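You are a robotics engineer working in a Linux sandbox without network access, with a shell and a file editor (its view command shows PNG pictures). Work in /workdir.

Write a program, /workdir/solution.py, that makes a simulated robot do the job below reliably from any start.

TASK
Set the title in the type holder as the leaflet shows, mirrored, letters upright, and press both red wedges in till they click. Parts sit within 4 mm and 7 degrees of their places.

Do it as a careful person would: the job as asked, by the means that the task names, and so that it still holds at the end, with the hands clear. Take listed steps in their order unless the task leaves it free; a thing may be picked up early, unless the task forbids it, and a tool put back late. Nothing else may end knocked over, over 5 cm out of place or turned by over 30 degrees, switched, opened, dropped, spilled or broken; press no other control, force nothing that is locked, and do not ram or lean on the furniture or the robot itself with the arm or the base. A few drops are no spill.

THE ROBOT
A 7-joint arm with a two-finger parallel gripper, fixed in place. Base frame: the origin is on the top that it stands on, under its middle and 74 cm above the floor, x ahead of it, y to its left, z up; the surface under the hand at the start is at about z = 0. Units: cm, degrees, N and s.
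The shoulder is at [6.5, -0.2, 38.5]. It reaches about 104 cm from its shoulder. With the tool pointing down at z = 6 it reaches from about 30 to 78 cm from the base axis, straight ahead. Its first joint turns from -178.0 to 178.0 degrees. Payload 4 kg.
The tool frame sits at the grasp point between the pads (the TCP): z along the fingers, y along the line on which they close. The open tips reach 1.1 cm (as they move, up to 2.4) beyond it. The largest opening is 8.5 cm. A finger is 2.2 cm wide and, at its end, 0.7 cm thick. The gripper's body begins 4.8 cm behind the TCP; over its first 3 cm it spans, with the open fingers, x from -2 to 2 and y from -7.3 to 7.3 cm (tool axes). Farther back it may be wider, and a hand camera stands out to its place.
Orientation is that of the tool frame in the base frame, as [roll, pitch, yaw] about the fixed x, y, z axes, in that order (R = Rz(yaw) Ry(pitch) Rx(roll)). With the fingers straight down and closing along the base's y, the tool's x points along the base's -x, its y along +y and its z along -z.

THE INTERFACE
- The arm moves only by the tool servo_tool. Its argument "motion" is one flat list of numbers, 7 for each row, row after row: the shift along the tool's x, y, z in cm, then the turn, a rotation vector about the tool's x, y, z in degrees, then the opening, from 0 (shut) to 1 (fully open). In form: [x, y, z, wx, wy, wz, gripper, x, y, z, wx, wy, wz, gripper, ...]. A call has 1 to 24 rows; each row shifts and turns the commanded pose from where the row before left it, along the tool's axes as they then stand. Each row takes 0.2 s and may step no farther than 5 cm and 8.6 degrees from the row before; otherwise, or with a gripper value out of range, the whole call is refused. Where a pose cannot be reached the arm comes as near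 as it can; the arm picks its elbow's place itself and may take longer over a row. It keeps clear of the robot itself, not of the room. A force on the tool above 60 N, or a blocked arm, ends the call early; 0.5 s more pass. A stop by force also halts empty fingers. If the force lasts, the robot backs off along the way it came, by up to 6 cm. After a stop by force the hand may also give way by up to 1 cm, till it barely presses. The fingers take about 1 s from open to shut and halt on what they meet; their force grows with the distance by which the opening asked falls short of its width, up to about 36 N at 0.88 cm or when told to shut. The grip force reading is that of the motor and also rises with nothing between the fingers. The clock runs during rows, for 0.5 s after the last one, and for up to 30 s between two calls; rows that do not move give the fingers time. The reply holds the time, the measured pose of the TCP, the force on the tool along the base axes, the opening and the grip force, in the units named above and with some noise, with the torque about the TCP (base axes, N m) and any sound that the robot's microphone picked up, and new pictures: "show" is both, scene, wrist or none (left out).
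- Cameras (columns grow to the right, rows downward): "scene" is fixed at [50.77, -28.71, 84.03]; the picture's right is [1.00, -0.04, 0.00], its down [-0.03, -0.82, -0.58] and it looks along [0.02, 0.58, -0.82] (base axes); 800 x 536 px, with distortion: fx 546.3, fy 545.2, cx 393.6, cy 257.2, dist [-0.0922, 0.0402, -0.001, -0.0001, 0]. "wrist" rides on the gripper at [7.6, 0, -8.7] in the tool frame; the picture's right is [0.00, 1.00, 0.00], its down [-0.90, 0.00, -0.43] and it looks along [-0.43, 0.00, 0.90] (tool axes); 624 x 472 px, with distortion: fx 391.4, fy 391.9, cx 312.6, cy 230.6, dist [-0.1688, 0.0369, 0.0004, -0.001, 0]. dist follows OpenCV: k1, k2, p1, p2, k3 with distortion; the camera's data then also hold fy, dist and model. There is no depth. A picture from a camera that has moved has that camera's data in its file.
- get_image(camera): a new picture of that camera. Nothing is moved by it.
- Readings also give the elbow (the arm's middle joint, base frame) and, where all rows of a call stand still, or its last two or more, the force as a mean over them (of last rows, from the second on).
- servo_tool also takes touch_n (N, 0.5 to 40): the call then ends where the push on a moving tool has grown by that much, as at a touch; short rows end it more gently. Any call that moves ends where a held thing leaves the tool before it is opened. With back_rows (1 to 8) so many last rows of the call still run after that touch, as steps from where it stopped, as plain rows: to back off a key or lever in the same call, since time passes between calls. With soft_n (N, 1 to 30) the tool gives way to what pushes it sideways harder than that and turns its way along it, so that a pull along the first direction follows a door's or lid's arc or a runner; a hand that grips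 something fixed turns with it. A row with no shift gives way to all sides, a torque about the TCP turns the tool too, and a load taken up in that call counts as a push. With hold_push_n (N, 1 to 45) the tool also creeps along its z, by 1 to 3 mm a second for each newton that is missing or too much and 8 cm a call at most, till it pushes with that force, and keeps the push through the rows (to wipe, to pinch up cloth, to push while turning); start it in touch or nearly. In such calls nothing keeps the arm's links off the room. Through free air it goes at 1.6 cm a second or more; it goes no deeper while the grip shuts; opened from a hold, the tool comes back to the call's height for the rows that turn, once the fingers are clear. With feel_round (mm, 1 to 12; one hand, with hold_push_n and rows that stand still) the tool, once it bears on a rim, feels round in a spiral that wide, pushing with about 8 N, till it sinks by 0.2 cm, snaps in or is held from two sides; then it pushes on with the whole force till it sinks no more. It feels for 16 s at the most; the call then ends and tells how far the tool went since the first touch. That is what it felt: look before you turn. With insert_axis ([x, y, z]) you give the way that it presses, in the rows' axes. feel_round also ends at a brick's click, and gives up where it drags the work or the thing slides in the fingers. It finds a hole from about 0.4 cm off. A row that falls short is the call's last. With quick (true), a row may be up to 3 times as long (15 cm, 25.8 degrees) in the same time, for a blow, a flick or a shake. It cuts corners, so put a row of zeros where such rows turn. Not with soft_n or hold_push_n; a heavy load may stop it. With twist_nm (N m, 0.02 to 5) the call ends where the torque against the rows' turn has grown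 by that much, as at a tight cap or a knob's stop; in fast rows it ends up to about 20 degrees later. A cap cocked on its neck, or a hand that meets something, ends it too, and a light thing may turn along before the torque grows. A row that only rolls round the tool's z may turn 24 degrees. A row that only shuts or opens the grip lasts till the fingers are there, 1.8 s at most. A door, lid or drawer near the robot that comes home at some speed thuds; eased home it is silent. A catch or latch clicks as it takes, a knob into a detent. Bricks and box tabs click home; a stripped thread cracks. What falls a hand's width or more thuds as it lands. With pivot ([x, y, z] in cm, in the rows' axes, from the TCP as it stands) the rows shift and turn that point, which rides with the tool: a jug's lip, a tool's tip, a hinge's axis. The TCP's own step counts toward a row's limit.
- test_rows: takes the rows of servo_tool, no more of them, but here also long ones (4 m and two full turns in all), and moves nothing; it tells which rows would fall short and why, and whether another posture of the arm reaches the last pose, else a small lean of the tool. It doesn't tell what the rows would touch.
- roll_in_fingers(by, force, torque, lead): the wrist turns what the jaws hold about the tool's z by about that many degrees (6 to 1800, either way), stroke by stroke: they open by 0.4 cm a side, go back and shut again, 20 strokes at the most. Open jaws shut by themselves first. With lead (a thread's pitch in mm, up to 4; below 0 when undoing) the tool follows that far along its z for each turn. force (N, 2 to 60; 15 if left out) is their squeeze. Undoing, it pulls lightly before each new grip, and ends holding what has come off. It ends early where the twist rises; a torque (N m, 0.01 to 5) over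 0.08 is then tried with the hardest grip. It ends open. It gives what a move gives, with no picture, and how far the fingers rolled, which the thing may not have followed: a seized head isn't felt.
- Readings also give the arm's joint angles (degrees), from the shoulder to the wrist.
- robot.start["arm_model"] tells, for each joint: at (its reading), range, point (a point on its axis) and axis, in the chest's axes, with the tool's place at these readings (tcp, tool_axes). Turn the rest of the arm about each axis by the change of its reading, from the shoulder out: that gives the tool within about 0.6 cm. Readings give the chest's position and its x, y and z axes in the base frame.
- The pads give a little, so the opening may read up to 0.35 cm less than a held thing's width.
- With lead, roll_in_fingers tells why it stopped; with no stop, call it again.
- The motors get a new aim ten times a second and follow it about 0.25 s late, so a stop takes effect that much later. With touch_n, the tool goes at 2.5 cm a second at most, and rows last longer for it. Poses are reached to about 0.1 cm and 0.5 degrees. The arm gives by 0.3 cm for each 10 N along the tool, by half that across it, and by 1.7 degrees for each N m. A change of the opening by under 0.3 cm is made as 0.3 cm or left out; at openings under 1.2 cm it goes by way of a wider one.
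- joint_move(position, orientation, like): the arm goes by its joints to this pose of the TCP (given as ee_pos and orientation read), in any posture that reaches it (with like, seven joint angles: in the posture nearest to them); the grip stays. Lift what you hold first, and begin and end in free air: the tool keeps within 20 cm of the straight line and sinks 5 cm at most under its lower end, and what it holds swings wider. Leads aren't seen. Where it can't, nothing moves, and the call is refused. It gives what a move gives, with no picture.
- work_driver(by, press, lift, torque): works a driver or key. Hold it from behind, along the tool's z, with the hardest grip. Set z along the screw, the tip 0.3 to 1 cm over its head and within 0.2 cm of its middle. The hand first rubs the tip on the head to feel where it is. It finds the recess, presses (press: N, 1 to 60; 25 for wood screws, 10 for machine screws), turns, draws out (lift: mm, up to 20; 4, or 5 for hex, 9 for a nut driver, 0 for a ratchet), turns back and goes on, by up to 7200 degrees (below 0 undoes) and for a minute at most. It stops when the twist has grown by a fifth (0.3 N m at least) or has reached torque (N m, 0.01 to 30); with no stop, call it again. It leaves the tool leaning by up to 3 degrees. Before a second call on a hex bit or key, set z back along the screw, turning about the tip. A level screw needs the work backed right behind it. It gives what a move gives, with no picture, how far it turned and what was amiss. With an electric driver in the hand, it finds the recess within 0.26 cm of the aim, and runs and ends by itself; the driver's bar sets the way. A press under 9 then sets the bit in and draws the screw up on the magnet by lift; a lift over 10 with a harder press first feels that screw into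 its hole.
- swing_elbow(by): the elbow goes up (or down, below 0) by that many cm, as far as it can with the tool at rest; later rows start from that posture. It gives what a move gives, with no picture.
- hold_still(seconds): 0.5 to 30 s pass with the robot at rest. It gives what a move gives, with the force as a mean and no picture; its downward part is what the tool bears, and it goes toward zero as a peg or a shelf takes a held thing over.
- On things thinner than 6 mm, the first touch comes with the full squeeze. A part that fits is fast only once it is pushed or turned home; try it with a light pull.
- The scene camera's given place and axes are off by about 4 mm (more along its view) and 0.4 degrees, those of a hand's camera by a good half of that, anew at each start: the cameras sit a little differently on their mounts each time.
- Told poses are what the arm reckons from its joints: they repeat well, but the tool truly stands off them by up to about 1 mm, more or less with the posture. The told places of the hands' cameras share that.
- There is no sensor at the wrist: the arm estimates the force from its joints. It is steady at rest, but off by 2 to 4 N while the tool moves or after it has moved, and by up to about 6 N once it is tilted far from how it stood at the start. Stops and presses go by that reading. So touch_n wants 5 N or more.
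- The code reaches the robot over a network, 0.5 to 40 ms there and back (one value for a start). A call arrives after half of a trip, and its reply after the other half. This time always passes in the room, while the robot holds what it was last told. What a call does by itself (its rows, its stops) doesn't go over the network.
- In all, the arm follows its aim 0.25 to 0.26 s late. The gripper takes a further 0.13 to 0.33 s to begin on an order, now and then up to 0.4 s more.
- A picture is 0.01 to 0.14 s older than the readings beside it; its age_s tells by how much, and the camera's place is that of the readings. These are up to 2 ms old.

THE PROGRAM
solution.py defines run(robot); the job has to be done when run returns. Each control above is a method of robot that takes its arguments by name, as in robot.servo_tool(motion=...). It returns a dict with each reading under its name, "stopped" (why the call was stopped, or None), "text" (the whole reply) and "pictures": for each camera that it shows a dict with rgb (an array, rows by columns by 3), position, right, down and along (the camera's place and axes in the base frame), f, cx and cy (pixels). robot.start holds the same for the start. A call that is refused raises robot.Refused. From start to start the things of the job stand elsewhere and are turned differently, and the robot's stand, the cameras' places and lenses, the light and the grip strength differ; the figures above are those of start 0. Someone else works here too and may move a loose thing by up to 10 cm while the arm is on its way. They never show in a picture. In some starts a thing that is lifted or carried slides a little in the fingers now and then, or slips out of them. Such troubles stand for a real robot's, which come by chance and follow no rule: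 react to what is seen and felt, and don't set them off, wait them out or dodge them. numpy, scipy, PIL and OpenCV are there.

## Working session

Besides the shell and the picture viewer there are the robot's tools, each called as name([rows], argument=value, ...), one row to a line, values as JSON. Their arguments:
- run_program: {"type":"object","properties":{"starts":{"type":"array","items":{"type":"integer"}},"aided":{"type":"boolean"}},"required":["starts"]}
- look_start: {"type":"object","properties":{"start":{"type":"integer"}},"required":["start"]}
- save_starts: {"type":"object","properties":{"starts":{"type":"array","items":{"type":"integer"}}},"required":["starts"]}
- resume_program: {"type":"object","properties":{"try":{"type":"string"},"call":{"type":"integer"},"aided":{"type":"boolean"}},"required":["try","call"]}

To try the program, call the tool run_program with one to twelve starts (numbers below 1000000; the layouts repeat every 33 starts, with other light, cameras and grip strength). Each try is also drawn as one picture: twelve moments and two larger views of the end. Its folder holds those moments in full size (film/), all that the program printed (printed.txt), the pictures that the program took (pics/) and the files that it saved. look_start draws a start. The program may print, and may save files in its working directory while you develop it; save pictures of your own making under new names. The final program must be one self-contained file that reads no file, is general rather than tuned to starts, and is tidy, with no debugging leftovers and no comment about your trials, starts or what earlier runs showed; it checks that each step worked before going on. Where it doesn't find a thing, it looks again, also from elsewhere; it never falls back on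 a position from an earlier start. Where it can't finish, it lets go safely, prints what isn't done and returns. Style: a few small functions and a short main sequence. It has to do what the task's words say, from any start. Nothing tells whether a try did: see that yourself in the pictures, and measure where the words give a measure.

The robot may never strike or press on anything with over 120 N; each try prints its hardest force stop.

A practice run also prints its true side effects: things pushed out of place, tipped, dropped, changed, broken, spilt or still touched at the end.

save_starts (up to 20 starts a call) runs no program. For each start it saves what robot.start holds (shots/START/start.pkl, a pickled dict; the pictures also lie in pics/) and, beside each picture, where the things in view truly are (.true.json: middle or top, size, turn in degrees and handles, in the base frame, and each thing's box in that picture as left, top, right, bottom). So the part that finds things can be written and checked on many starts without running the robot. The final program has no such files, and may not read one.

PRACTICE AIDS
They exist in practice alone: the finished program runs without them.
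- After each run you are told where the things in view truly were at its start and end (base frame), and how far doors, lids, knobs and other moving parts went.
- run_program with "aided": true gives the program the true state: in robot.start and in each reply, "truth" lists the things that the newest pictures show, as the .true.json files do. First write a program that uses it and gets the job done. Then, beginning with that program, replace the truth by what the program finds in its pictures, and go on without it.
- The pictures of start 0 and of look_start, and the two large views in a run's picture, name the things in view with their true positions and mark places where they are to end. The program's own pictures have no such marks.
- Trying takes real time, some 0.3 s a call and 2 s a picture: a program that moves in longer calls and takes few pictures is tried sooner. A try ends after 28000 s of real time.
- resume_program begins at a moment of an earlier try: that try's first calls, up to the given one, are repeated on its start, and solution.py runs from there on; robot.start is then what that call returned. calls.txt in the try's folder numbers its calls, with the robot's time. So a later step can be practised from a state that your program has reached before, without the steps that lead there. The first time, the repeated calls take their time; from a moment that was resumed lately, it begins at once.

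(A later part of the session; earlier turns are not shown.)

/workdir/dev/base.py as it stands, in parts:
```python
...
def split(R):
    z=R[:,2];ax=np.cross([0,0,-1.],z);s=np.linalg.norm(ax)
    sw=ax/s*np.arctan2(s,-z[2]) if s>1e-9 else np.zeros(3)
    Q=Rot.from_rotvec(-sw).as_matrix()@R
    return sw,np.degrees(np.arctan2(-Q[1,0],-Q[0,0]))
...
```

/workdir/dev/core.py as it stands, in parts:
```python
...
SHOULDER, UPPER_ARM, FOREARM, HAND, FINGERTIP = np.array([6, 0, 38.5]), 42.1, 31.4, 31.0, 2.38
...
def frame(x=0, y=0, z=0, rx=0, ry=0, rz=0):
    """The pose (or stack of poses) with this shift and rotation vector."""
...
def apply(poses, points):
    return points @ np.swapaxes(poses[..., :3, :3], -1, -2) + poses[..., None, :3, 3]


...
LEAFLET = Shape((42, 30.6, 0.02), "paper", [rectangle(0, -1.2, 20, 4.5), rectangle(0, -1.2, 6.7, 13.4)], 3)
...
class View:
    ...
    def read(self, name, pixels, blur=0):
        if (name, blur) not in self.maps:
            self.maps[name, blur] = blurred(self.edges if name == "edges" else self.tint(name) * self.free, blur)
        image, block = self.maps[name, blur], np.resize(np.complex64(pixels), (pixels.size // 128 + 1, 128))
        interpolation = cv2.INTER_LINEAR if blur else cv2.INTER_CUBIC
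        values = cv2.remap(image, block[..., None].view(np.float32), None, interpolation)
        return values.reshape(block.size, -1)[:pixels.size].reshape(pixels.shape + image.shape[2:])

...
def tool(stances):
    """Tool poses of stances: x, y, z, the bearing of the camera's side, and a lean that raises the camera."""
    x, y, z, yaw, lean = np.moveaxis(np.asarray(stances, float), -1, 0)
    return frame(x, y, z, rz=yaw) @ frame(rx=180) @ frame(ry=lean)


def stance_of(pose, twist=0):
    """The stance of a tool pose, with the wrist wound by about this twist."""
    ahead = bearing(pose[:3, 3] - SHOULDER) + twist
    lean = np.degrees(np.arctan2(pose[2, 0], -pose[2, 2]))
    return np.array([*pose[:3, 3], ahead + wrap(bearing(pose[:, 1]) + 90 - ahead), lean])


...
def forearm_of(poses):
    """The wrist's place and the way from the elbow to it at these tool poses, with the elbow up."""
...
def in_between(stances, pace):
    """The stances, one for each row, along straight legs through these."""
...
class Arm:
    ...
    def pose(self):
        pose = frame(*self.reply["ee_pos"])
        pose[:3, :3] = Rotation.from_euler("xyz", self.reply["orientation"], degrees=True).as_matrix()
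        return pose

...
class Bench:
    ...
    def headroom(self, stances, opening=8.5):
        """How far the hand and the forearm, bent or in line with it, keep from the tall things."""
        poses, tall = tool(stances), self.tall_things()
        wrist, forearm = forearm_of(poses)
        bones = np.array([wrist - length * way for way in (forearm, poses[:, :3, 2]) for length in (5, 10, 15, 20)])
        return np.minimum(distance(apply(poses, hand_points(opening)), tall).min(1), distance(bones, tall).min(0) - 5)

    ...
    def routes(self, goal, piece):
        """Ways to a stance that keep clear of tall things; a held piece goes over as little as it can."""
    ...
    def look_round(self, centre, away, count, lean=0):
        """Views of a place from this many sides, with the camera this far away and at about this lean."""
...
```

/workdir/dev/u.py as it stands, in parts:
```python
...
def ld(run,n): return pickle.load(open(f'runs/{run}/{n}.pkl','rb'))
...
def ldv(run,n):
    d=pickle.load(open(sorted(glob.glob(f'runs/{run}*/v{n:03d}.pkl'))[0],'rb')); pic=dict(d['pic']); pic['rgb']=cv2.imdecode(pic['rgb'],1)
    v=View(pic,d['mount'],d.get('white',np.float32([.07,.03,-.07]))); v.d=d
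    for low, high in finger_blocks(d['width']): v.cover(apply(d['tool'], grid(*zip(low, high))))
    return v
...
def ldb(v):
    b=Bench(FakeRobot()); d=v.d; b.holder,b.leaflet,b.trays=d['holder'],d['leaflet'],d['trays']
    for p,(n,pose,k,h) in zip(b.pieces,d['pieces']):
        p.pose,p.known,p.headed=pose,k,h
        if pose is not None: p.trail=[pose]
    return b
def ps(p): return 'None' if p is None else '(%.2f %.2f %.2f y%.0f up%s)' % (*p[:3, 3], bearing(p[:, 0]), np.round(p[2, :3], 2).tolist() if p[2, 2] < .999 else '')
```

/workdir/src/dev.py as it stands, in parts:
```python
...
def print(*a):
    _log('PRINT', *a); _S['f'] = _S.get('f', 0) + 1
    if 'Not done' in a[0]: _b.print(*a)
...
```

run_program(starts=[264,265,266,267,268,270,272,277,279,286,287,289], aided=true)

```text
start 264: the program ran to its end; ended at 1971 s after 1172 calls; force stops 0; side effects: none; picture: runs/030_start264/film.png
truly, at the start (base frame, cm): type holder middle [51.2, 21.7, 1.2], turned 29.0 degrees; letter m type middle [35.6, 12.9, 1.9], turned 55.0 degrees; letter i type middle [40.6, 9.2, 1.9], turned 58.0 degrees; letter n type middle [42.4, 1.3, 1.9], turned 55.0 degrees; letter u type middle [37.5, 5.1, 1.9], turned 56.0 degrees; letter t type middle [29.4, 4.6, 1.9], turned 58.0 degrees; letter e type middle [39.3, -2.8, 1.9], turned 49.0 degrees; letter s type middle [32.5, 8.8, 1.9], turned 49.0 degrees; spacer block middle [58.3, 43.2, 1.8], turned 56.0 degrees; figure two type middle [61.4, 47.3, 1.9], turned 58.0 degrees; figure zero type middle [65.1, 31.6, 1.9], turned 56.0 degrees; figure two type middle [63.3, 39.5, 1.9], turned 55.0 degrees; figure six type middle [55.2, 39.0, 1.9], turned 47.0 degrees; spacer block middle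 [66.4, 43.6, 1.8], turned 47.0 degrees; locking wedge middle [68.2, 35.7, 2.2], turned 53.0 degrees; locking wedge middle [79.0, 46.3, 0.7], turned -16.0 degrees
truly, at the end (base frame, cm): type holder middle [51.2, 21.7, 1.2], turned 29.0 degrees; letter m type middle [54.5, 26.7, 2.8], turned 29.0 degrees; letter i type middle [53.2, 25.9, 2.8], turned 29.0 degrees; letter n type middle [51.9, 25.2, 2.8], turned 29.0 degrees; letter u type middle [50.3, 24.4, 2.8], turned 29.0 degrees; letter t type middle [48.9, 23.5, 2.8], turned 29.0 degrees; letter e type middle [47.6, 22.8, 2.8], turned 29.0 degrees; spacer block middle [56.7, 22.2, 2.7], turned 29.0 degrees; figure two type middle [52.6, 19.9, 2.8], turned 29.0 degrees; figure zero type middle [53.7, 20.5, 2.8], turned 29.0 degrees; figure two type middle [54.9, 21.2, 2.8], turned 29.0 degrees; figure six type middle [51.3, 19.2, 2.8], turned 29.0 degrees; spacer block middle [49.4, 18.1, 2.7], turned 29.0 degrees; locking wedge middle [47.4, 16.9, 3.1], turned -151.0 degrees; figure five type middle [60.1, 35.3, 1.9], turned 49.0 degrees; figure type tray middle [63.3, 39.5, 0.7], turned 53.0 degrees

start 265: the program ran to its end; ended at 1193 s after 707 calls; force stops 0; side effects: none; picture: runs/030_start265/film.png
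truly, at the start (base frame, cm): type holder middle [52.2, 11.2, 1.2], turned -59.0 degrees; letter m type middle [34.3, 5.7, 1.9], turned 48.0 degrees; letter i type middle [38.8, 1.3, 1.9], turned 51.0 degrees; letter n type middle [39.6, -6.7, 1.9], turned 48.0 degrees; letter u type middle [35.1, -2.4, 1.9], turned 49.0 degrees; letter t type middle [27.1, -1.8, 1.9], turned 51.0 degrees; letter e type middle [36.0, -10.4, 1.9], turned 42.0 degrees; letter s type middle [30.7, 1.9, 1.9], turned 42.0 degrees; spacer block middle [60.6, 32.8, 1.8], turned 49.0 degrees; figure two type middle [64.3, 36.5, 1.9], turned 51.0 degrees; figure zero type middle [65.9, 20.4, 1.9], turned 49.0 degrees; figure two type middle [65.1, 28.5, 1.9], turned 48.0 degrees; figure six type middle [57.0, 29.1, 1.9], turned 40.0 degrees; spacer block middle [68.7, 32.2, 1.8], turned 40.0 degrees; locking wedge middle [77.0, 35.4, 0.7], turned 80.0 degrees; locking wedge middle [73.2, 27.9, 2.2], turned 46.0 degrees
truly, at the end (base frame, cm): type holder middle [52.2, 11.2, 1.2], turned -59.0 degrees; letter m type middle [57.2, 8.0, 2.8], turned -59.0 degrees; letter i type middle [56.4, 9.4, 2.8], turned -59.0 degrees; letter n type middle [55.7, 10.6, 2.8], turned -59.0 degrees; letter u type middle [54.8, 12.1, 2.8], turned -59.0 degrees; letter t type middle [53.9, 13.6, 2.8], turned -59.0 degrees; letter e type middle [53.1, 14.9, 2.8], turned -59.0 degrees; letter s type middle [52.4, 16.2, 2.8], turned -59.0 degrees; spacer block middle [52.7, 5.8, 2.7], turned -59.0 degrees; figure two type middle [51.7, 7.6, 2.8], turned -59.0 degrees; figure zero type middle [51.0, 8.7, 2.8], turned -59.0 degrees; figure two type middle [50.3, 9.8, 2.8], turned -59.0 degrees; figure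 six type middle [49.6, 11.0, 2.8], turned -59.0 degrees; spacer block middle [48.5, 13.0, 2.7], turned 121.0 degrees; locking wedge middle [47.3, 15.0, 3.1], turned -59.0 degrees; locking wedge middle [51.6, 17.5, 3.1], turned -60.0 degrees

start 266: the program ran to its end; ended at 1945 s after 1125 calls; force stops 0; side effects: none; picture: runs/030_start266/film.png
truly, at the start (base frame, cm): type holder middle [51.0, -0.3, 1.2], turned 125.0 degrees; letter m type middle [35.1, -4.5, 1.9], turned 32.0 degrees; letter i type middle [38.2, -9.9, 1.9], turned 35.0 degrees; letter n type middle [36.8, -17.8, 1.9], turned 32.0 degrees; letter u type middle [33.7, -12.5, 1.9], turned 33.0 degrees; letter t type middle [26.1, -9.7, 1.9], turned 35.0 degrees; letter e type middle [32.3, -20.4, 1.9], turned 26.0 degrees; letter s type middle [30.6, -7.1, 1.9], turned 26.0 degrees; spacer block middle [67.9, 14.4, 1.8], turned 33.0 degrees; figure two type middle [72.4, 17.0, 1.9], turned 35.0 degrees; figure zero type middle [69.6, 1.1, 1.9], turned 33.0 degrees; figure two type middle [71.0, 9.0, 1.9], turned 32.0 degrees; figure six type middle [63.4, 11.8, 1.9], turned 24.0 degrees; spacer block middle [75.5, 11.6, 1.8], turned 24.0 degrees; locking wedge middle [87.6, 7.0, 0.7], turned 147.0 degrees; locking wedge middle [78.6, 6.3, 2.2], turned 30.0 degrees
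truly, at the end (base frame, cm): type holder middle [51.0, -0.3, 1.2], turned 125.0 degrees; letter m type middle [45.8, 2.5, 2.8], turned 125.0 degrees; letter i type middle [46.7, 1.2, 2.8], turned 125.0 degrees; letter n type middle [47.5, 0.1, 2.8], turned 125.0 degrees; letter u type middle [48.6, -1.4, 2.8], turned 125.0 degrees; letter t type middle [49.5, -2.7, 2.8], turned 125.0 degrees; letter e type middle [50.4, -4.0, 2.8], turned 125.0 degrees; letter s type middle [51.3, -5.2, 2.8], turned 125.0 degrees; spacer block middle [50.0, 5.1, 2.7], turned 125.0 degrees; figure two type middle [51.2, 3.4, 2.8], turned 125.0 degrees; figure zero type middle [52.0, 2.4, 2.8], turned -55.0 degrees; figure two type middle [52.7, 1.2, 2.8], turned 125.0 degrees; figure six type middle [53.6, 0.1, 2.8], turned 125.0 degrees; spacer block middle [54.9, -1.7, 2.7], turned 125.0 degrees; locking wedge middle [56.2, -3.6, 3.1], turned 126.0 degrees; locking wedge middle [52.2, -6.5, 3.1], turned 126.0 degrees

start 267: the program ran to its end; ended at 1579 s after 920 calls; force stops 0; side effects: none; picture: runs/030_start267/film.png
truly, at the start (base frame, cm): type holder middle [46.8, 25.1, 1.2], turned -109.0 degrees; letter m type middle [30.3, 16.5, 1.9], turned 62.0 degrees; letter i type middle [35.6, 13.4, 1.9], turned 65.0 degrees; letter n type middle [38.4, 5.8, 1.9], turned 62.0 degrees; letter u type middle [33.0, 8.9, 1.9], turned 63.0 degrees; letter t type middle [25.0, 7.5, 1.9], turned 65.0 degrees; letter e type middle [35.8, 1.3, 1.9], turned 56.0 degrees; letter s type middle [27.7, 12.0, 1.9], turned 56.0 degrees; spacer block middle [49.2, 49.2, 1.8], turned 63.0 degrees; figure two type middle [51.8, 53.7, 1.9], turned 65.0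 degrees; figure zero type middle [57.3, 38.5, 1.9], turned 63.0 degrees; figure two type middle [54.6, 46.1, 1.9], turned 62.0 degrees; figure six type middle [46.6, 44.7, 1.9], turned 54.0 degrees; spacer block middle [57.2, 50.6, 1.8], turned 54.0 degrees; locking wedge middle [60.0, 43.0, 2.2], turned 60.0 degrees; locking wedge middle [73.3, 52.5, 0.7], turned 105.0 degrees
truly, at the end (base frame, cm): type holder middle [46.8, 25.1, 1.2], turned -109.0 degrees; letter m type middle [47.7, 19.1, 2.8], turned -109.0 degrees; letter i type middle [48.2, 20.7, 2.8], turned -109.0 degrees; letter n type middle [48.6, 22.0, 2.8], turned -109.0 degrees; letter u type middle [49.2, 23.7, 2.8], turned -111.0 degrees; letter t type middle [49.7, 25.3, 2.8], turned -109.0 degrees; letter e type middle [50.2, 26.8, 2.8], turned -109.0 degrees; letter s type middle [50.7, 28.1, 2.8], turned -109.0 degrees; spacer block middle [45.7, 29.0, 2.7], turned -109.0 degrees; figure two type middle [44.5, 25.6, 2.8], turned -109.0 degrees; figure zero type middle [44.2, 24.3, 2.8], turned -109.0 degrees; figure two type middle [43.7, 23.0, 2.8], turned -109.0 degrees; figure six type middle [45.0, 26.9, 2.8], turned -109.0 degrees; spacer block middle [43.1, 21.1, 2.7], turned -109.0 degrees; locking wedge middle [51.2, 29.6, 3.1], turned 71.0 degrees; locking wedge middle [46.5, 31.2, 3.1], turned -109.0 degrees

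start 268: the program ran to its end; ended at 1076 s after 669 calls; force stops 0; side effects: none; picture: runs/030_start268/film.png
truly, at the start (base frame, cm): type holder middle [50.6, -15.8, 1.2], turned 10.0 degrees; letter m type middle [33.6, -10.9, 1.9], turned 8.0 degrees; letter i type middle [34.3, -17.0, 1.9], turned 11.0 degrees; letter n type middle [29.8, -23.8, 1.9], turned 8.0 degrees; letter u type middle [29.1, -17.6, 1.9], turned 9.0 degrees; letter t type middle [23.2, -12.0, 1.9], turned 11.0 degrees; letter e type middle [24.6, -24.3, 1.9], turned 2.0 degrees; letter s type middle [28.4, -11.4, 1.9], turned 2.0 degrees; spacer block middle [71.1, -6.6, 1.8], turned 9.0 degrees; figure two type middle [76.3, -6.1, 1.9], turned 11.0 degrees; figure zero type middle [67.4, -19.5, 1.9], turned 9.0 degrees; figure two type middle [71.8, -12.8, 1.9], turned 8.0 degrees; figure six type middle [66.0, -7.2, 1.9], turned 0.0 degrees; spacer block middle [77.0, -12.2, 1.8], turned 0.0 degrees; locking wedge middle [89.4, -17.8, 0.7], turned -89.0 degrees; locking wedge middle [77.7, -18.4, 2.2], turned 6.0 degrees
truly, at the end (base frame, cm): type holder middle [50.6, -15.8, 1.2], turned 10.0 degrees; letter m type middle [55.4, -12.3, 2.8], turned 10.0 degrees; letter i type middle [53.8, -12.5, 2.8], turned 10.0 degrees; letter n type middle [52.4, -12.7, 2.8], turned 9.0 degrees; letter u type middle [50.6, -13.1, 2.8], turned 9.0 degrees; letter t type middle [49.0, -13.4, 2.8], turned 10.0 degrees; letter e type middle [47.4, -13.7, 2.8], turned 10.0 degrees; letter s type middle [46.0, -13.9, 2.8], turned 10.0 degrees; spacer block middle [55.9, -17.2, 2.7], turned 10.0 degrees; figure two type middle [51.2, -18.0, 2.8], turned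 10.0 degrees; figure zero type middle [52.5, -17.8, 2.8], turned 10.0 degrees; figure two type middle [53.8, -17.6, 2.8], turned 10.0 degrees; figure six type middle [49.8, -18.3, 2.8], turned 10.0 degrees; spacer block middle [47.7, -18.6, 2.7], turned 10.0 degrees; locking wedge middle [45.3, -19.1, 3.1], turned -170.0 degrees; locking wedge middle [44.5, -14.2, 3.1], turned 10.0 degrees

start 270: the program ran to its end; ended at 1451 s after 880 calls; force stops 0; side effects: none; picture: runs/030_start270/film.png
truly, at the start (base frame, cm): type holder middle [52.4, 10.4, 1.2], turned 31.0 degrees; letter m type middle [38.9, 3.4, 1.9], turned 39.0 degrees; letter i type middle [42.7, -1.6, 1.9], turned 42.0 degrees; letter n type middle [42.3, -9.6, 1.9], turned 39.0 degrees; letter u type middle [38.6, -4.7, 1.9], turned 40.0 degrees; letter t type middle [30.7, -3.0, 1.9], turned 42.0 degrees; letter e type middle [38.2, -12.8, 1.9], turned 33.0 degrees; letter s type middle [34.8, 0.2, 1.9], turned 33.0 degrees; spacer block middle [68.9, 26.4, 1.8], turned 40.0 degrees; figure two type middle [73.0, 29.5, 1.9], turned 42.0 degrees; figure zero type middle [72.3, 13.4, 1.9], turned 40.0 degrees; figure two type middle [72.7, 21.4, 1.9], turned 39.0 degrees; figure six type middle [64.8, 23.2, 1.9], turned 31.0 degrees; spacer block middle [76.8, 24.6, 1.8], turned 31.0 degrees; locking wedge middle [76.5, 16.5, 2.2], turned 37.0 degrees; locking wedge middle [89.9, 19.3, 0.7], turned -35.0 degrees
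truly, at the end (base frame, cm): type holder middle [52.4, 10.4, 1.2], turned 31.0 degrees; letter m type middle [55.7, 15.4, 2.8], turned 31.0 degrees; letter i type middle [54.3, 14.5, 2.8], turned 31.0 degrees; letter n type middle [53.1, 13.8, 2.8], turned 31.0 degrees; letter u type middle [51.5, 12.9, 2.8], turned 31.0 degrees; letter t type middle [50.0, 12.1, 2.8], turned 30.0 degrees; letter e type middle [48.7, 11.3, 2.8], turned 30.0 degrees; letter s type middle [47.5, 10.5, 2.8], turned 30.0 degrees; spacer block middle [50.7, 6.7, 2.7], turned -149.0 degrees; figure two type middle [53.8, 8.5, 2.8], turned 31.0 degrees; figure zero type middle [54.9, 9.2, 2.8], turned 31.0 degrees; figure two type middle [56.1, 9.9, 2.8], turned 31.0 degrees; figure six type middle [52.6, 7.8, 2.8], turned 31.0 degrees; spacer block middle [57.9, 10.9, 2.7], turned 31.0 degrees; locking wedge middle [46.1, 9.8, 3.1], turned 31.0 degrees; locking wedge middle [48.7, 5.5, 3.1], turned -150.0 degrees

start 272: the program ran to its end; ended at 1735 s after 990 calls; force stops 0; side effects: none; picture: runs/030_start272/film.png
truly, at the start (base frame, cm): type holder middle [45.9, 23.5, 1.2], turned 177.0 degrees; letter m type middle [33.2, 12.6, 1.9], turned 59.0 degrees; letter i type middle [38.4, 9.3, 1.9], turned 62.0 degrees; letter n type middle [40.8, 1.6, 1.9], turned 59.0 degrees; letter u type middle [35.6, 4.9, 1.9], turned 60.0 degrees; letter t type middle [27.6, 3.8, 1.9], turned 62.0 degrees; letter e type middle [38.1, -2.8, 1.9], turned 53.0 degrees; letter s type middle [30.4, 8.2, 1.9], turned 53.0 degrees; spacer block middle [53.5, 44.5, 1.8], turned 60.0 degrees; figure two type middle [56.3, 48.9, 1.9], turned 62.0 degrees; figure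 zero type middle [61.2, 33.4, 1.9], turned 60.0 degrees; figure two type middle [58.7, 41.2, 1.9], turned 59.0 degrees; figure six type middle [50.7, 40.1, 1.9], turned 51.0 degrees; spacer block middle [61.5, 45.5, 1.8], turned 51.0 degrees; locking wedge middle [71.1, 49.9, 0.7], turned -157.0 degrees; locking wedge middle [66.8, 42.2, 2.2], turned 57.0 degrees
truly, at the end (base frame, cm): type holder middle [45.9, 23.5, 1.2], turned 177.0 degrees; letter m type middle [40.4, 21.1, 2.8], turned 177.0 degrees; letter i type middle [42.0, 21.0, 2.8], turned 177.0 degrees; letter n type middle [43.4, 20.9, 2.8], turned 177.0 degrees; letter u type middle [45.2, 20.8, 2.8], turned 177.0 degrees; letter t type middle [46.9, 20.8, 2.8], turned 177.0 degrees; letter e type middle [48.5, 20.7, 2.8], turned 177.0 degrees; letter s type middle [49.9, 20.6, 2.8], turned 177.0 degrees; spacer block middle [49.4, 25.6, 2.7], turned -3.0 degrees; figure two type middle [45.7, 25.8, 2.8], turned 177.0 degrees; figure zero type middle [44.4, 25.9, 2.8], turned 177.0 degrees; figure two type middle [43.1, 25.9, 2.8], turned 177.0 degrees; figure six type middle [47.1, 25.7, 2.8], turned 177.0 degrees; spacer block middle [41.0, 26.0, 2.7], turned 177.0 degrees; locking wedge middle [51.7, 25.5, 3.1], turned 178.0 degrees; locking wedge middle [51.5, 20.5, 3.1], turned -3.0 degrees

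start 277: the program ran to its end; ended at 1731 s after 1015 calls; force stops 0; side effects: none; picture: runs/030_start277/film.png
truly, at the start (base frame, cm): type holder middle [55.6, 14.9, 1.2], turned -8.0 degrees; letter m type middle [35.4, 8.8, 1.9], turned 52.0 degrees; letter i type middle [40.1, 4.8, 1.9], turned 55.0 degrees; letter n type middle [41.5, -3.1, 1.9], turned 52.0 degrees; letter u type middle [36.8, 0.9, 1.9], turned 53.0 degrees; letter t type middle [28.7, 0.9, 1.9], turned 55.0 degrees; letter e type middle [38.2, -7.1, 1.9], turned 46.0 degrees; letter s type middle [32.1, 4.9, 1.9], turned 46.0 degrees; spacer block middle [59.8, 37.7, 1.8], turned 53.0 degrees; figure two type middle [63.1, 41.7, 1.9], turned 55.0 degrees; figure zero type middle [65.9, 25.8, 1.9], turned 53.0 degrees; figure two type middle [64.5, 33.7, 1.9], turned 52.0 degrees; figure six type middle [56.4, 33.8, 1.9], turned 44.0 degrees; spacer block middle [67.8, 37.7, 1.8], turned 44.0 degrees; locking wedge middle [69.2, 29.8, 2.2], turned 50.0 degrees; locking wedge middle [81.8, 40.6, 0.7], turned -97.0 degrees
truly, at the end (base frame, cm): type holder middle [55.6, 14.9, 1.2], turned -8.0 degrees; letter m type middle [61.3, 16.8, 2.8], turned -8.0 degrees; letter i type middle [59.7, 17.0, 2.8], turned -8.0 degrees; letter n type middle [58.3, 17.2, 2.8], turned -8.0 degrees; letter u type middle [56.5, 17.5, 2.8], turned -8.0 degrees; letter t type middle [54.9, 17.7, 2.8], turned -8.0 degrees; letter e type middle [53.3, 17.9, 2.8], turned -8.0 degrees; letter s type middle [51.8, 18.1, 2.8], turned -8.0 degrees; spacer block middle [60.2, 11.9, 2.7], turned -8.0 degrees; figure two type middle [55.6, 12.6, 2.8], turned -8.0 degrees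; figure zero type middle [56.9, 12.4, 2.8], turned -8.0 degrees; figure two type middle [58.2, 12.2, 2.8], turned -8.0 degrees; figure six type middle [54.2, 12.7, 2.8], turned -8.0 degrees; spacer block middle [52.0, 13.0, 2.7], turned -8.0 degrees; locking wedge middle [50.3, 18.3, 3.1], turned -8.0 degrees; locking wedge middle [49.6, 13.4, 3.1], turned -8.0 degrees

start 279: the program ran to its end; ended at 1655 s after 976 calls; force stops 0; side effects: none; picture: runs/030_start279/film.png
truly, at the start (base frame, cm): type holder middle [50.0, -2.2, 1.2], turned 135.0 degrees; letter m type middle [33.9, -1.1, 1.9], turned 11.0 degrees; letter i type middle [34.9, -7.2, 1.9], turned 14.0 degrees; letter n type middle [30.8, -14.2, 1.9], turned 11.0 degrees; letter u type middle [29.8, -8.1, 1.9], turned 12.0 degrees; letter t type middle [23.6, -2.8, 1.9], turned 14.0 degrees; letter e type middle [25.6, -15.0, 1.9], turned 5.0 degrees; letter s type middle [28.8, -2.0, 1.9], turned 5.0 degrees; spacer block middle [71.2, 5.0, 1.8], turned 12.0 degrees; figure two type middle [76.3, 5.8, 1.9], turned 14.0 degrees; figure zero type middle [68.1, -8.1, 1.9], turned 12.0 degrees; figure two type middle [72.2, -1.1, 1.9], turned 11.0 degrees; figure six type middle [66.1, 4.1, 1.9], turned 3.0 degrees; spacer block middle [77.3, -0.3, 1.8], turned 3.0 degrees; locking wedge middle [73.2, -7.3, 2.2], turned 9.0 degrees; locking wedge middle [86.5, -5.0, 0.7], turned 42.0 degrees
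truly, at the end (base frame, cm): type holder middle [50.0, -2.2, 1.2], turned 135.0 degrees; letter m type middle [44.3, -0.3, 2.8], turned 135.0 degrees; letter i type middle [45.5, -1.4, 2.8], turned 135.0 degrees; letter n type middle [46.5, -2.5, 2.8], turned 135.0 degrees; letter u type middle [47.7, -3.7, 2.8], turned 135.0 degrees; letter t type middle [48.9, -4.9, 2.8], turned 135.0 degrees; letter e type middle [50.0, -6.0, 2.8], turned 135.0 degrees; letter s type middle [51.1, -7.1, 2.8], turned 135.0 degrees; spacer block middle [48.2, 3.0, 2.7], turned 135.0 degrees; figure two type middle [51.5, -0.4, 2.8], turned 135.0 degrees; figure zero type middle [50.5, 0.6, 2.8], turned -45.0 degrees; figure two type middle [49.6, 1.5, 2.8], turned 135.0 degrees; figure six type middle [52.4, -1.4, 2.8], turned 135.0 degrees; spacer block middle [54.0, -3.0, 2.7], turned 134.0 degrees; locking wedge middle [52.1, -8.1, 3.1], turned -46.0 degrees; locking wedge middle [55.7, -4.6, 3.1], turned 134.0 degrees

start 286: the program ran to its end; ended at 1135 s after 714 calls; force stops 0; side effects: none; picture: runs/030_start286/film.png
truly, at the start (base frame, cm): type holder middle [54.0, 15.2, 1.2], turned 137.0 degrees; letter m type middle [33.7, 9.9, 1.9], turned 49.0 degrees; letter i type middle [38.2, 5.7, 1.9], turned 52.0 degrees; letter n type middle [39.2, -2.4, 1.9], turned 49.0 degrees; letter u type middle [34.7, 1.9, 1.9], turned 50.0 degrees; letter t type middle [26.6, 2.4, 1.9], turned 52.0 degrees; letter e type middle [35.6, -6.2, 1.9], turned 43.0 degrees; letter s type middle [30.2, 6.1, 1.9], turned 43.0 degrees; spacer block middle [59.7, 37.4, 1.8], turned 50.0 degrees; figure two type middle [63.3, 41.1, 1.9], turned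 52.0 degrees; figure zero type middle [65.2, 25.0, 1.9], turned 50.0 degrees; figure two type middle [64.2, 33.1, 1.9], turned 49.0 degrees; figure six type middle [56.2, 33.6, 1.9], turned 41.0 degrees; spacer block middle [67.8, 36.9, 1.8], turned 41.0 degrees; locking wedge middle [68.7, 28.8, 2.2], turned 47.0 degrees; locking wedge middle [77.1, 35.7, 0.7], turned -172.0 degrees
truly, at the end (base frame, cm): type holder middle [54.0, 15.2, 1.2], turned 137.0 degrees; letter m type middle [48.2, 16.8, 2.8], turned 137.0 degrees; letter i type middle [49.4, 15.7, 2.8], turned 137.0 degrees; letter n type middle [50.5, 14.8, 2.8], turned 137.0 degrees; letter u type middle [51.8, 13.6, 2.8], turned 137.0 degrees; letter t type middle [53.0, 12.4, 2.8], turned 137.0 degrees; letter e type middle [54.1, 11.3, 2.8], turned 137.0 degrees; letter s type middle [55.2, 10.4, 2.8], turned 137.0 degrees; spacer block middle [51.9, 20.3, 2.7], turned 137.0 degrees; figure two type middle [55.3, 17.0, 2.8], turned 137.0 degrees; figure zero type middle [54.4, 18.0, 2.8], turned 137.0 degrees; figure two type middle [53.4, 18.9, 2.8], turned 137.0 degrees; figure six type middle [56.4, 16.1, 2.8], turned 137.0 degrees; spacer block middle [58.0, 14.6, 2.7], turned 137.0 degrees; locking wedge middle [56.4, 9.3, 3.1], turned 137.0 degrees; locking wedge middle [59.7, 13.0, 3.1], turned 137.0 degrees

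start 287: the program ran to its end; ended at 1703 s after 1002 calls; force stops 0; side effects: none; picture: runs/030_start287/film.png
truly, at the start (base frame, cm): type holder middle [34.6, 38.8, 1.2], turned -159.0 degrees; letter m type middle [25.2, 23.7, 1.9], turned 82.0 degrees; letter i type middle [31.3, 22.6, 1.9], turned 85.0 degrees; letter n type middle [36.5, 16.4, 1.9], turned 82.0 degrees; letter u type middle [30.4, 17.5, 1.9], turned 83.0 degrees; letter t type middle [23.4, 13.5, 1.9], turned 85.0 degrees; letter e type middle [35.6, 11.3, 1.9], turned 76.0 degrees; letter s type middle [24.3, 18.6, 1.9], turned 76.0 degrees; spacer block middle [32.0, 60.9, 1.8], turned 83.0 degrees; figure two type middle [32.9, 66.0, 1.9], turned 85.0 degrees; figure zero type middle [43.3, 53.6, 1.9], turned 83.0 degrees; figure two type middle [38.1, 59.8, 1.9], turned 82.0 degrees; figure six type middle [31.1, 55.8, 1.9], turned 74.0 degrees; spacer block middle [39.0, 64.9, 1.8], turned 74.0 degrees; locking wedge middle [44.6, 73.0, 0.7], turned 35.0 degrees; locking wedge middle [49.4, 74.1, 0.7], turned -98.0 degrees
truly, at the end (base frame, cm): type holder middle [34.6, 38.8, 1.2], turned -159.0 degrees; letter m type middle [30.6, 34.4, 2.8], turned -159.0 degrees; letter i type middle [32.1, 34.9, 2.8], turned -159.0 degrees; letter n type middle [33.4, 35.5, 2.8], turned -159.0 degrees; letter u type middle [35.1, 36.1, 2.8], turned -159.0 degrees; letter t type middle [36.7, 36.7, 2.8], turned -159.0 degrees; letter e type middle [38.1, 37.3, 2.8], turned -159.0 degrees; letter s type middle [39.5, 37.8, 2.8], turned -159.0 degrees; figure six type middle [34.8, 41.3, 2.8], turned -159.0 degrees; spacer block middle [36.9, 42.2,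 2.7], turned -159.0 degrees; locking wedge middle [40.9, 38.3, 3.1], turned -159.0 degrees; locking wedge middle [39.1, 43.0, 3.1], turned 22.0 degrees; figure five type middle [37.2, 54.6, 1.9], turned 75.0 degrees; figure type tray middle [38.1, 59.8, 0.7], turned 80.0 degrees; spine title leaflet middle [9.3, 45.5, 13.3], turned 76.0 degrees; letter type tray middle [30.4, 17.5, 0.7], turned 80.0 degrees

start 289: the program ran to its end; ended at 1991 s after 1177 calls; force stops 0; side effects: none; picture: runs/030_start289/film.png
truly, at the start (base frame, cm): type holder middle [52.4, 3.0, 1.2], turned 141.0 degrees; letter m type middle [36.1, -2.8, 1.9], turned 35.0 degrees; letter i type middle [39.5, -8.0, 1.9], turned 38.0 degrees; letter n type middle [38.5, -16.0, 1.9], turned 35.0 degrees; letter u type middle [35.1, -10.8, 1.9], turned 36.0 degrees; letter t type middle [27.4, -8.5, 1.9], turned 38.0 degrees; letter e type middle [34.2, -18.8, 1.9], turned 29.0 degrees; letter s type middle [31.7, -5.6, 1.9], turned 29.0 degrees; spacer block middle [67.7, 17.9, 1.8], turned 36.0 degrees; figure two type middle [72.1, 20.8, 1.9], turned 38.0 degrees; figure zero type middle [70.2, 4.7, 1.9], turned 36.0 degrees; figure two type middle [71.1, 12.7, 1.9], turned 35.0 degrees; figure six type middle [63.4, 15.1, 1.9], turned 27.0 degrees; spacer block middle [75.5, 15.6, 1.8], turned 27.0 degrees; locking wedge middle [88.8, 11.3, 0.7], turned 10.0 degrees; locking wedge middle [86.9, 15.9, 0.7], turned -142.0 degrees
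truly, at the end (base frame, cm): type holder middle [52.4, 3.0, 1.2], turned 141.0 degrees; letter m type middle [46.5, 4.3, 2.8], turned 141.0 degrees; letter i type middle [47.8, 3.3, 2.8], turned 141.0 degrees; letter n type middle [48.9, 2.4, 2.8], turned 141.0 degrees; letter u type middle [50.3, 1.2, 2.8], turned 141.0 degrees; letter t type middle [51.5, 0.2, 2.8], turned 141.0 degrees; letter e type middle [52.7, -0.8, 2.8], turned 141.0 degrees; letter s type middle [53.9, -1.7, 2.8], turned 141.0 degrees; spacer block middle [56.5, 2.6, 2.7], turned 140.0 degrees; figure two type middle [53.6, 4.9, 2.8], turned 141.0 degrees; figure zero type middle [52.6, 5.8, 2.8], turned -39.0 degrees; figure two type middle [51.6, 6.6, 2.8], turned 141.0 degrees; figure six type middle [54.8, 4.1, 2.8], turned 141.0 degrees; spacer block middle [50.0, 8.0, 2.7], turned 141.0 degrees; locking wedge middle [55.1, -2.7, 3.1], turned -39.0 degrees; locking wedge middle [58.3, 1.2, 3.1], turned -39.0 degrees
```

```bash
cd /workdir; python dev/an.py 030 | grep -v "it slipped\|refit confirm" | cut -c1-140; grep -c "press ok" runs/030*/log.txt | tr '\n' ' ' | sed 's/runs.030_start//g; s/.log.txt//g'
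```

```text
== 030_start264
  850 v98 go touch 1.34 above F[1.7, 2.0, 0.4] 4s 
  853 v98 go touch 1.33 above F[1.6, 0.6, 1.8] 4s 
  856 v98 go touch 1.33 above F[1.3, 1.2, 1.5] 5s 
  860 v98 go touch 1.32 above F[2.0, 1.9, 2.3] 6s 
  863 v98 go touch 1.35 above F[-1.0, -0.2, 2.3] 4s 
  866 v98 go touch 1.35 above F[-1.1, -0.8, 1.6] 4s 
  869 v98 go touch 1.34 above F[-0.7, 2.1, 2.1] 5s 
  1038 v115 go touch 1.74 above F[-0.1, -1.2, 0.6] 5s 
  1038 v115 PRINT 2: the fingers met something 
  1971 v209 END real 4221s [' press of base, trunk or arm so far: 49 N'] unwinds 1 lowest elbow 32.3 inj11
== 030_start265
  1193 v122 END real 2675s [] unwinds 2 lowest elbow 33.78 inj8
== 030_start266
  1585 v154 PRINT spacer: the fingers did not close on it 
  1661 v161 PRINT wedge: the fingers did not close on it 
  1945 v192 END real 4045s [] unwinds 3 lowest elbow 33.39 inj9
== 030_start267
  1579 v157 END real 3423s [] unwinds 3 lowest elbow 28.01 inj9
== 030_start268
  1076 v117 END real 2481s [] unwinds 3 lowest elbow 33.59 inj6
== 030_start270
  1238 v133 PRINT wedge: the fingers did not close on it 
  1451 v156 END real 3121s [' press of base, trunk or arm so far: 46 N\nstops so far: 1'] unwinds 1 lowest elbow 28.1 inj6
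== 030_start272
  57 v10 note 2 (58.94 41.08 1.90 y61 up) headed=True fit 0.72 TRUE d[-0.24 0.12 -0. ] y59 t0  
  57 v10 note 2 (56.56 48.83 1.90 y63 up) headed=True fit 0.75 TRUE d[-0.26 0.07 -0. ] y62 t0  
  57 v10 note spacer (61.77 45.46 1.75 y51 up) headed=True fit 0.76 TRUE d[-0.27 0.04 0.05] y51 t0  
  57 v10 note spacer (53.72 44.46 1.75 y60 up) headed=True fit 0.70 TRUE d[-0.22 0.04 0.05] y60 t0  
  57 v10 note wedge (71.43 49.73 0.70 y23 up[-1.0, -0.0, 0.0]) headed=False fit 1.26 TRUE d[-0.33 0.17 -0. ] y-157 t90  
  445 v44 insert T known=True off[-0.46 0. 0. ] J[ 56 52 12 135 -36 -38 -18] 63s 
  842 v90 note wedge (66.41 18.09 0.90 y78 up[0.0, -1.0, -0.0]) headed=True fit 1.21 TRUE d[-0.21 0.21 -0. ] y79 t90  
  981 v104 note spacer (53.84 44.62 1.75 y54 up) headed=True fit 0.65 TRUE d[-0.24 0.08 0.05] y55 t0  
  1015 v108 note spacer (41.54 36.14 0.90 y132 up[0.0, -1.0, -0.0]) headed=True fit 0.64 TRUE d[-0.24 0.06 -0. ] y-48 t90  
  1095 v115 PRINT 0: the fingers did not close on it 
  1735 v178 END real 3682s [] unwinds 4 lowest elbow 38.11 inj8
== 030_start277
  1731 v183 END real 3594s [] unwinds 6 lowest elbow 32.6 inj11
== 030_start279
  1654 v169 END real 3493s [] unwinds 7 lowest elbow 36.7 inj11
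== 030_start286
  542 v56 go touch 1.32 above F[-0.8, 0.1, 0.8] 4s 
  545 v56 go touch 1.32 above F[-1.1, 0.5, 1.0] 5s 
  554 v56 go touch 1.32 above F[0.8, -1.2, 0.4] 4s 
  1135 v119 END real 2567s [' press of base, trunk or arm so far: 33 N'] unwinds 1 lowest elbow 33.92 inj8
== 030_start287
  1243 v125 go touch 1.63 above F[-0.7, 2.5, -1.0] 5s 
  1243 v125 PRINT spacer: the fingers met something 
  1704 v171 END real 3589s [] unwinds 4 lowest elbow 30.3 inj9
== 030_start289
  218 v24 note I (37.52 1.50 2.80 y34 up) headed=True fit 0.06 TRUE d[ -0.02 -10.2 -1.8 ] y-143 t90  
  223 v25 PRINT I: it is no longer where it was 
  981 v101 go touch 1.42 above F[2.8, -2.2, 0.1] 5s 
  987 v101 go touch 1.46 above F[3.5, -1.8, 1.0] 4s 
  991 v101 go touch 1.43 above F[3.6, -2.3, -0.3] 5s 
  994 v101 go touch 1.41 above F[2.5, -0.6, 0.1] 4s 
  1000 v101 go touch 1.42 above F[1.1, -1.0, 1.0] 3s 
  1001 v101 PRINT wedge: it does not go into its slot 
  1991 v204 END real 4117s [] unwinds 3 lowest elbow 30.19 inj12
264:2 265:2 266:2 267:2 268:2 270:2 272:2 277:2 279:2 286:2 287:2 289:2 
```

```bash
cd /workdir && grep -h "RAISED" runs/030_start270/log.txt | grep -v slipped | cut -c1-200; head -c 600 runs/030_start270/pics/$(ls runs/030_start270/pics | grep json | grep -v true | sed -n 20p); echo; grep -l "hardest" runs/030_start270/* runs/030_start270/*/* 2>/dev/null | head; for r in 030_start264 030_start270 030_start286; do echo $r; grep -E "pick|insert|put_down" runs/$r/log.txt | grep "J\[" | sed -E 's/ +/ /g; s/known=True off\[[^]]*\]//' | awk '{s=$0; sub(/.*J\[ */,"",s); split(s,j," "); if(j[2]>72||j[3]>45||j[3]<-45||j[4]>138) print}' | cut -c1-70; done
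```

```text
[1238 v133] pick RAISED the fingers did not close on it
[1248 v133] go RAISED stopped in row 5: the arm was blocked (forearm on something outside); 
[1248 v133] go RAISED stopped in row 5: the arm was blocked (forearm on something outside); 
[1248 v133] survey RAISED stopped in row 5: the arm was blocked (forearm on something outside); 
{"position": [45.24, 21.28, 16.14], "right": [0.885, 0.4654, 0.0048], "down": [0.3518, -0.6756, 0.6479], "along": [0.3048, -0.5717, -0.7617], "f": 391.4, "cx": 312.6, "cy": 230.6, "fy": 391.9, "dist": [-0.1688, 0.0369, 0.0004, -0.001, 0], "model": "radial", "age_s": 0.034}
runs/030_start270/solution.py
030_start264
[ 830 v97] pick wedge w1.81 J[ 20 81 -52 29 52 81 11] 26s
[1819 v190] pick wedge w3.40 J[ 17 87 -32 20 -3 51 62] 26s
030_start270
[1202 v129] pick wedge w3.40 J[ -5 89 -50 22 18 52 58] 25s
[1289 v137] pick wedge w1.40 J[ 0 84 -28 29 28 31 2] 35s
030_start286
[ 777 v79] pick 2 w1.80 J[35 73 -1 36 1 71 17] 23s
[ 938 v96] pick wedge w3.41 J[29 73 6 40 -4 47 -5] 29s
```

View /workdir/runs/030_start270/film.png

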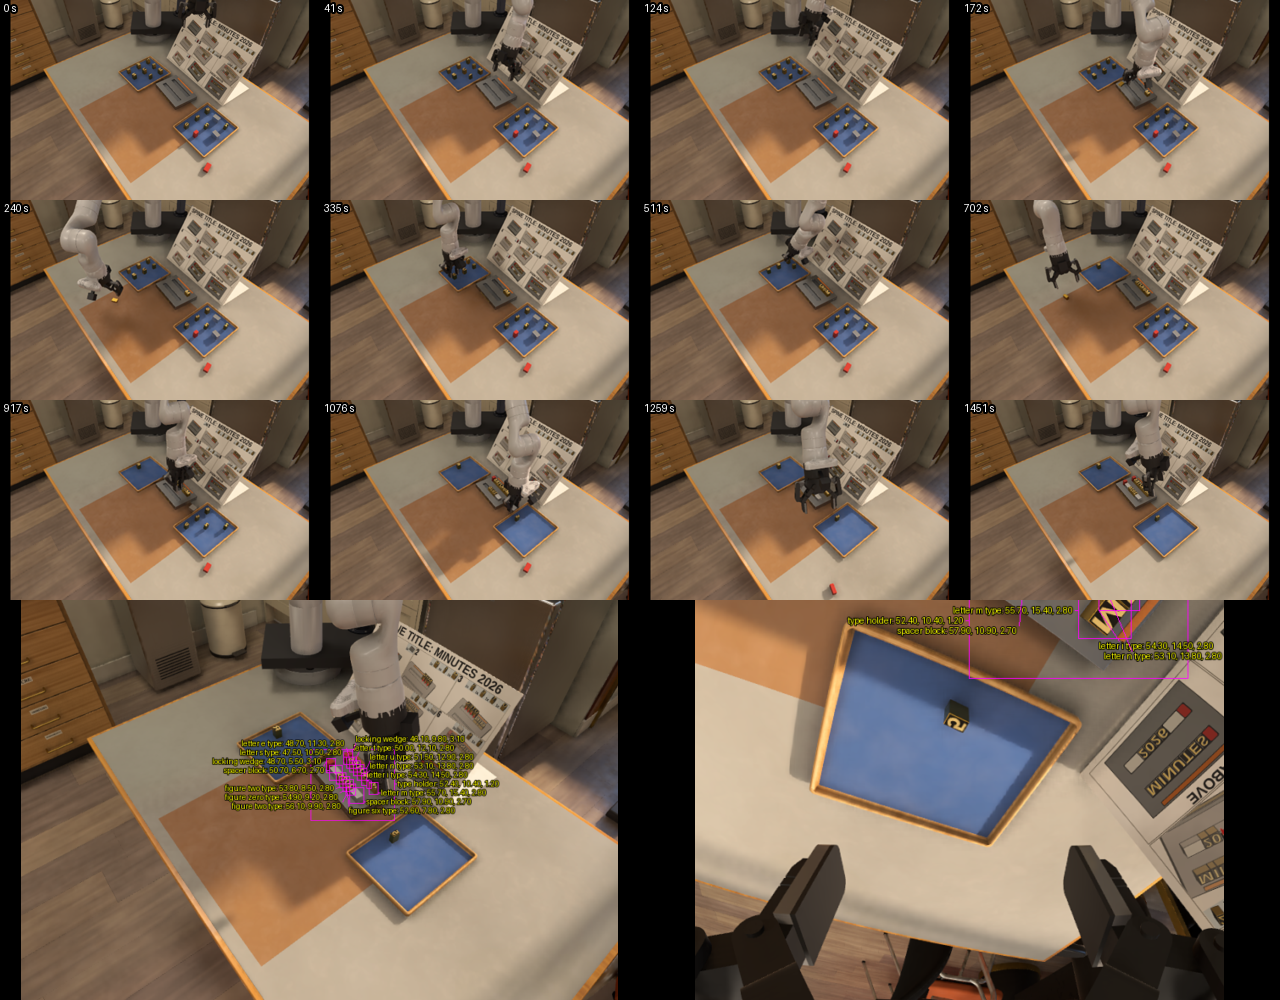

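```bash
cd /workdir && awk '$2>1236 && $2<1252' runs/030_start270/calls.txt | cut -c1-100; grep -E "^\[12[34]" runs/030_start270/log.txt | cut -c1-250 | head -8; cp solution.py /tmp/keep.py; cat > solution.py <<'E'
import numpy as np
def run(robot):
    r = robot.start
    print(r.get("text", "")[:900])
    robot.get_image(camera="scene")
E
```

```text
751 1237.0 s servo_tool
752 1238.0 s servo_tool
753 1239.5 s servo_tool
754 1239.7 s test_rows
755 1245.0 s servo_tool
756 1247.7 s servo_tool
757 1247.8 s test_rows
[1238 v133] pick RAISED the fingers did not close on it
[1238 v133] PRINT wedge: the fingers did not close on it
[1248 v133] go RAISED stopped in row 5: the arm was blocked (forearm on something outside); 
[1248 v133] go RAISED stopped in row 5: the arm was blocked (forearm on something outside); 
[1248 v133] survey RAISED stopped in row 5: the arm was blocked (forearm on something outside); 
```

```bash
cd /workdir && python - <<'E'
exec(open('dev/core.py').read());exec(open('dev/u.py').read())
v=ldv('030_start270',133); b=ldb(v); print(ps(b.leaflet), apply(b.leaflet,LEAFLET.corners)[::2])
b.arm.stance=stance_of(v.d['tool']); print(b.arm.stance)
p=b.pieces[14]; print([ps(p.pose) for p in b.pieces if p.name=='wedge'])
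p=max([p for p in b.pieces if p.name=='wedge'],key=lambda p:p.pose[0,3])
def tr(g,piece=None):
    r=b.routes(g,None)[0]; print('route',np.round(r).tolist()); path=in_between([b.arm.stance,*r],4.5)
    if len(path)>26: 
        for s in path[22:32:2]: w,f=forearm_of(tool(s)); print(s,w,w-FOREARM*f,b.headroom([s]))
    b.arm.stance=g
b.travel=tr; b.arm.look=lambda:0; b.arm.rise=lambda:0
b.look_round(p.pose,2.4*8,3,-15)
E
grep -E "^\[12[012]" runs/030_start270/log.txt | grep -v RAISED| cut -c1-150 | sed -E 's/ +/ /g'
```

```text
(39.45 25.86 13.20 y34 up[0.0, 0.87, 0.5]) [[26.18  7.88 -0.06]
 [17.72 20.63 26.45]
 [61.17 31.11 -0.06]
 [52.71 43.86 26.45]]
[  83.65   14.32    9.82 -159.85  -30.  ]
['(46.08 9.71 3.10 y28 up)', '(88.76 16.17 0.90 y-70 up[-0.0, 1.0, -0.0])']
route [[72.0, 4.0, 10.0, -160.0, -30.0], [72.0, 4.0, 10.0, -19.0, 60.0], [82.0, 18.0, 10.0, -19.0, 60.0]]
[ 71.91   3.89   9.8  -43.45  44.35] [56.18 18.79 31.97] [40.63 12.97 58.62] [10.16]
[ 71.91   3.89   9.8  -31.2   52.17] [50.96 16.57 28.81] [40.86 12.85 58.31] [6.28]
[ 71.91   3.89   9.8  -18.94  60.  ] [46.52 12.6  25.3 ] [42.39 11.32 56.4 ] [4.9]
[ 76.98  11.18   9.8  -18.94  60.  ] [51.59 19.9  25.3 ] [41.6  15.54 54.75] [1.98]
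[ 82.05  18.48   9.8  -18.94  60.  ] [56.65 27.19 25.3 ] [41.3  18.95 51.42] [0.6]
route [[85.0, 15.0, 10.0, 11.0, 30.0]]
route [[85.0, 10.0, 10.0, 56.0, 60.0]]
[1202 v129] pick wedge w3.40 J[ -5 89 -50 22 18 52 58] 25s
[1204 v129] INJECTED wedge 1 [80.9 9.5 9.7 54.8 40.1]
[1205 v129] PRINT wedge: it slipped out of the fingers
[1223 v132] note wedge (88.76 16.17 0.90 y-70 up[-0.0, 1.0, -0.0]) headed=True fit 1.32 TRUE d[ 0.14 0.03 -0. ] y111 t90 
[1223 v132] survey [81.42 10.24] r8 lost: [] 31s
[1223 v132] plan_grasp wedge w1.4+1.4 held[-0.3 0. 2.48] [ 87. 16. 3. -160. -30.] -> [ 57. -16. 3. -110. 60.] 
[1228 v133] refit confirm wedge 1.48 d[ 0.05 -0. ] 0.0 TRUE d[0.21 0.1 0. ] y111 t90 
```

```bash
cd /workdir && cat > dev/hr.py <<'E'
exec(open('dev/core.py').read());exec(open('dev/u.py').read())
import re,os
for run in sys.argv[1:]:
    N=len(glob.glob(f'runs/{run}/v*.pkl')); b=ldb(ldv(run,N)); calls=sorted(int(f.split('_')[0]) for f in os.listdir(f'runs/{run}/pics') if f.endswith('wrist.png'))
    out=[]
    for n in range(1,N+1):
        s=stance_of(ld(run,'v%03d'%n)['tool']); b.tall_things=lambda:[(b.leaflet@frame(z=-5),(42,30.6,10))]
        out.append((b.headroom([s])[0],n,s))
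    print(run,ps(b.leaflet),len(calls))
    for h,n,s in sorted(sorted(out,key=best)[:6],key=lambda a:a[1]): print('  %.1f v%d call %d'%(h,n,calls[min(n,len(calls)-1)]),s.round())
E
python dev/hr.py 030_start286 030_start264 022_start113
```

```text
030_start286 (32.32 33.80 13.20 y40 up[-0.0, 0.87, 0.5]) 120
  6.0 v13 call 52 [ 54.  36.  19. 165. -15.]
  6.4 v66 call 442 [60. 37. 10. 50. -0.]
  4.7 v67 call 454 [ 54.  32.  10. 167. -15.]
  6.1 v79 call 526 [63. 41. 10. 53.  0.]
  6.9 v82 call 546 [56. 33. 10. 39.  0.]
  6.4 v83 call 558 [ 54.  27.  10. 147. -15.]
030_start264 (28.16 34.55 13.20 y55 up[0.0, 0.87, 0.5]) 210
  7.2 v50 call 304 [ 45.  24.  10. 149. -15.]
  6.6 v65 call 399 [ 44.  24.  10. 133. -15.]
  5.6 v75 call 446 [ 38.  30.  22. 148. -15.]
  5.8 v81 call 465 [ 29.  17.  22. 131. -15.]
  7.0 v82 call 468 [ 47.  41.  22. 171. -15.]
  1.9 v96 call 514 [56. 57. 20. -5. 60.]
022_start113 (43.37 28.66 13.20 y36 up[-0.0, 0.87, 0.5]) 99
  8.0 v10 call 40 [ 33.   4.  19.  91. -15.]
  8.0 v11 call 44 [ 60.  22.  19. 150. -15.]
  8.2 v14 call 56 [ 38.   3.  10.  36. -30.]
  7.3 v29 call 181 [  30.   -2.   10. -141.   40.]
  8.6 v38 call 249 [ 31.  -2.  10.  30. -10.]
  7.5 v44 call 284 [80. 19. 10. -2. 60.]
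```

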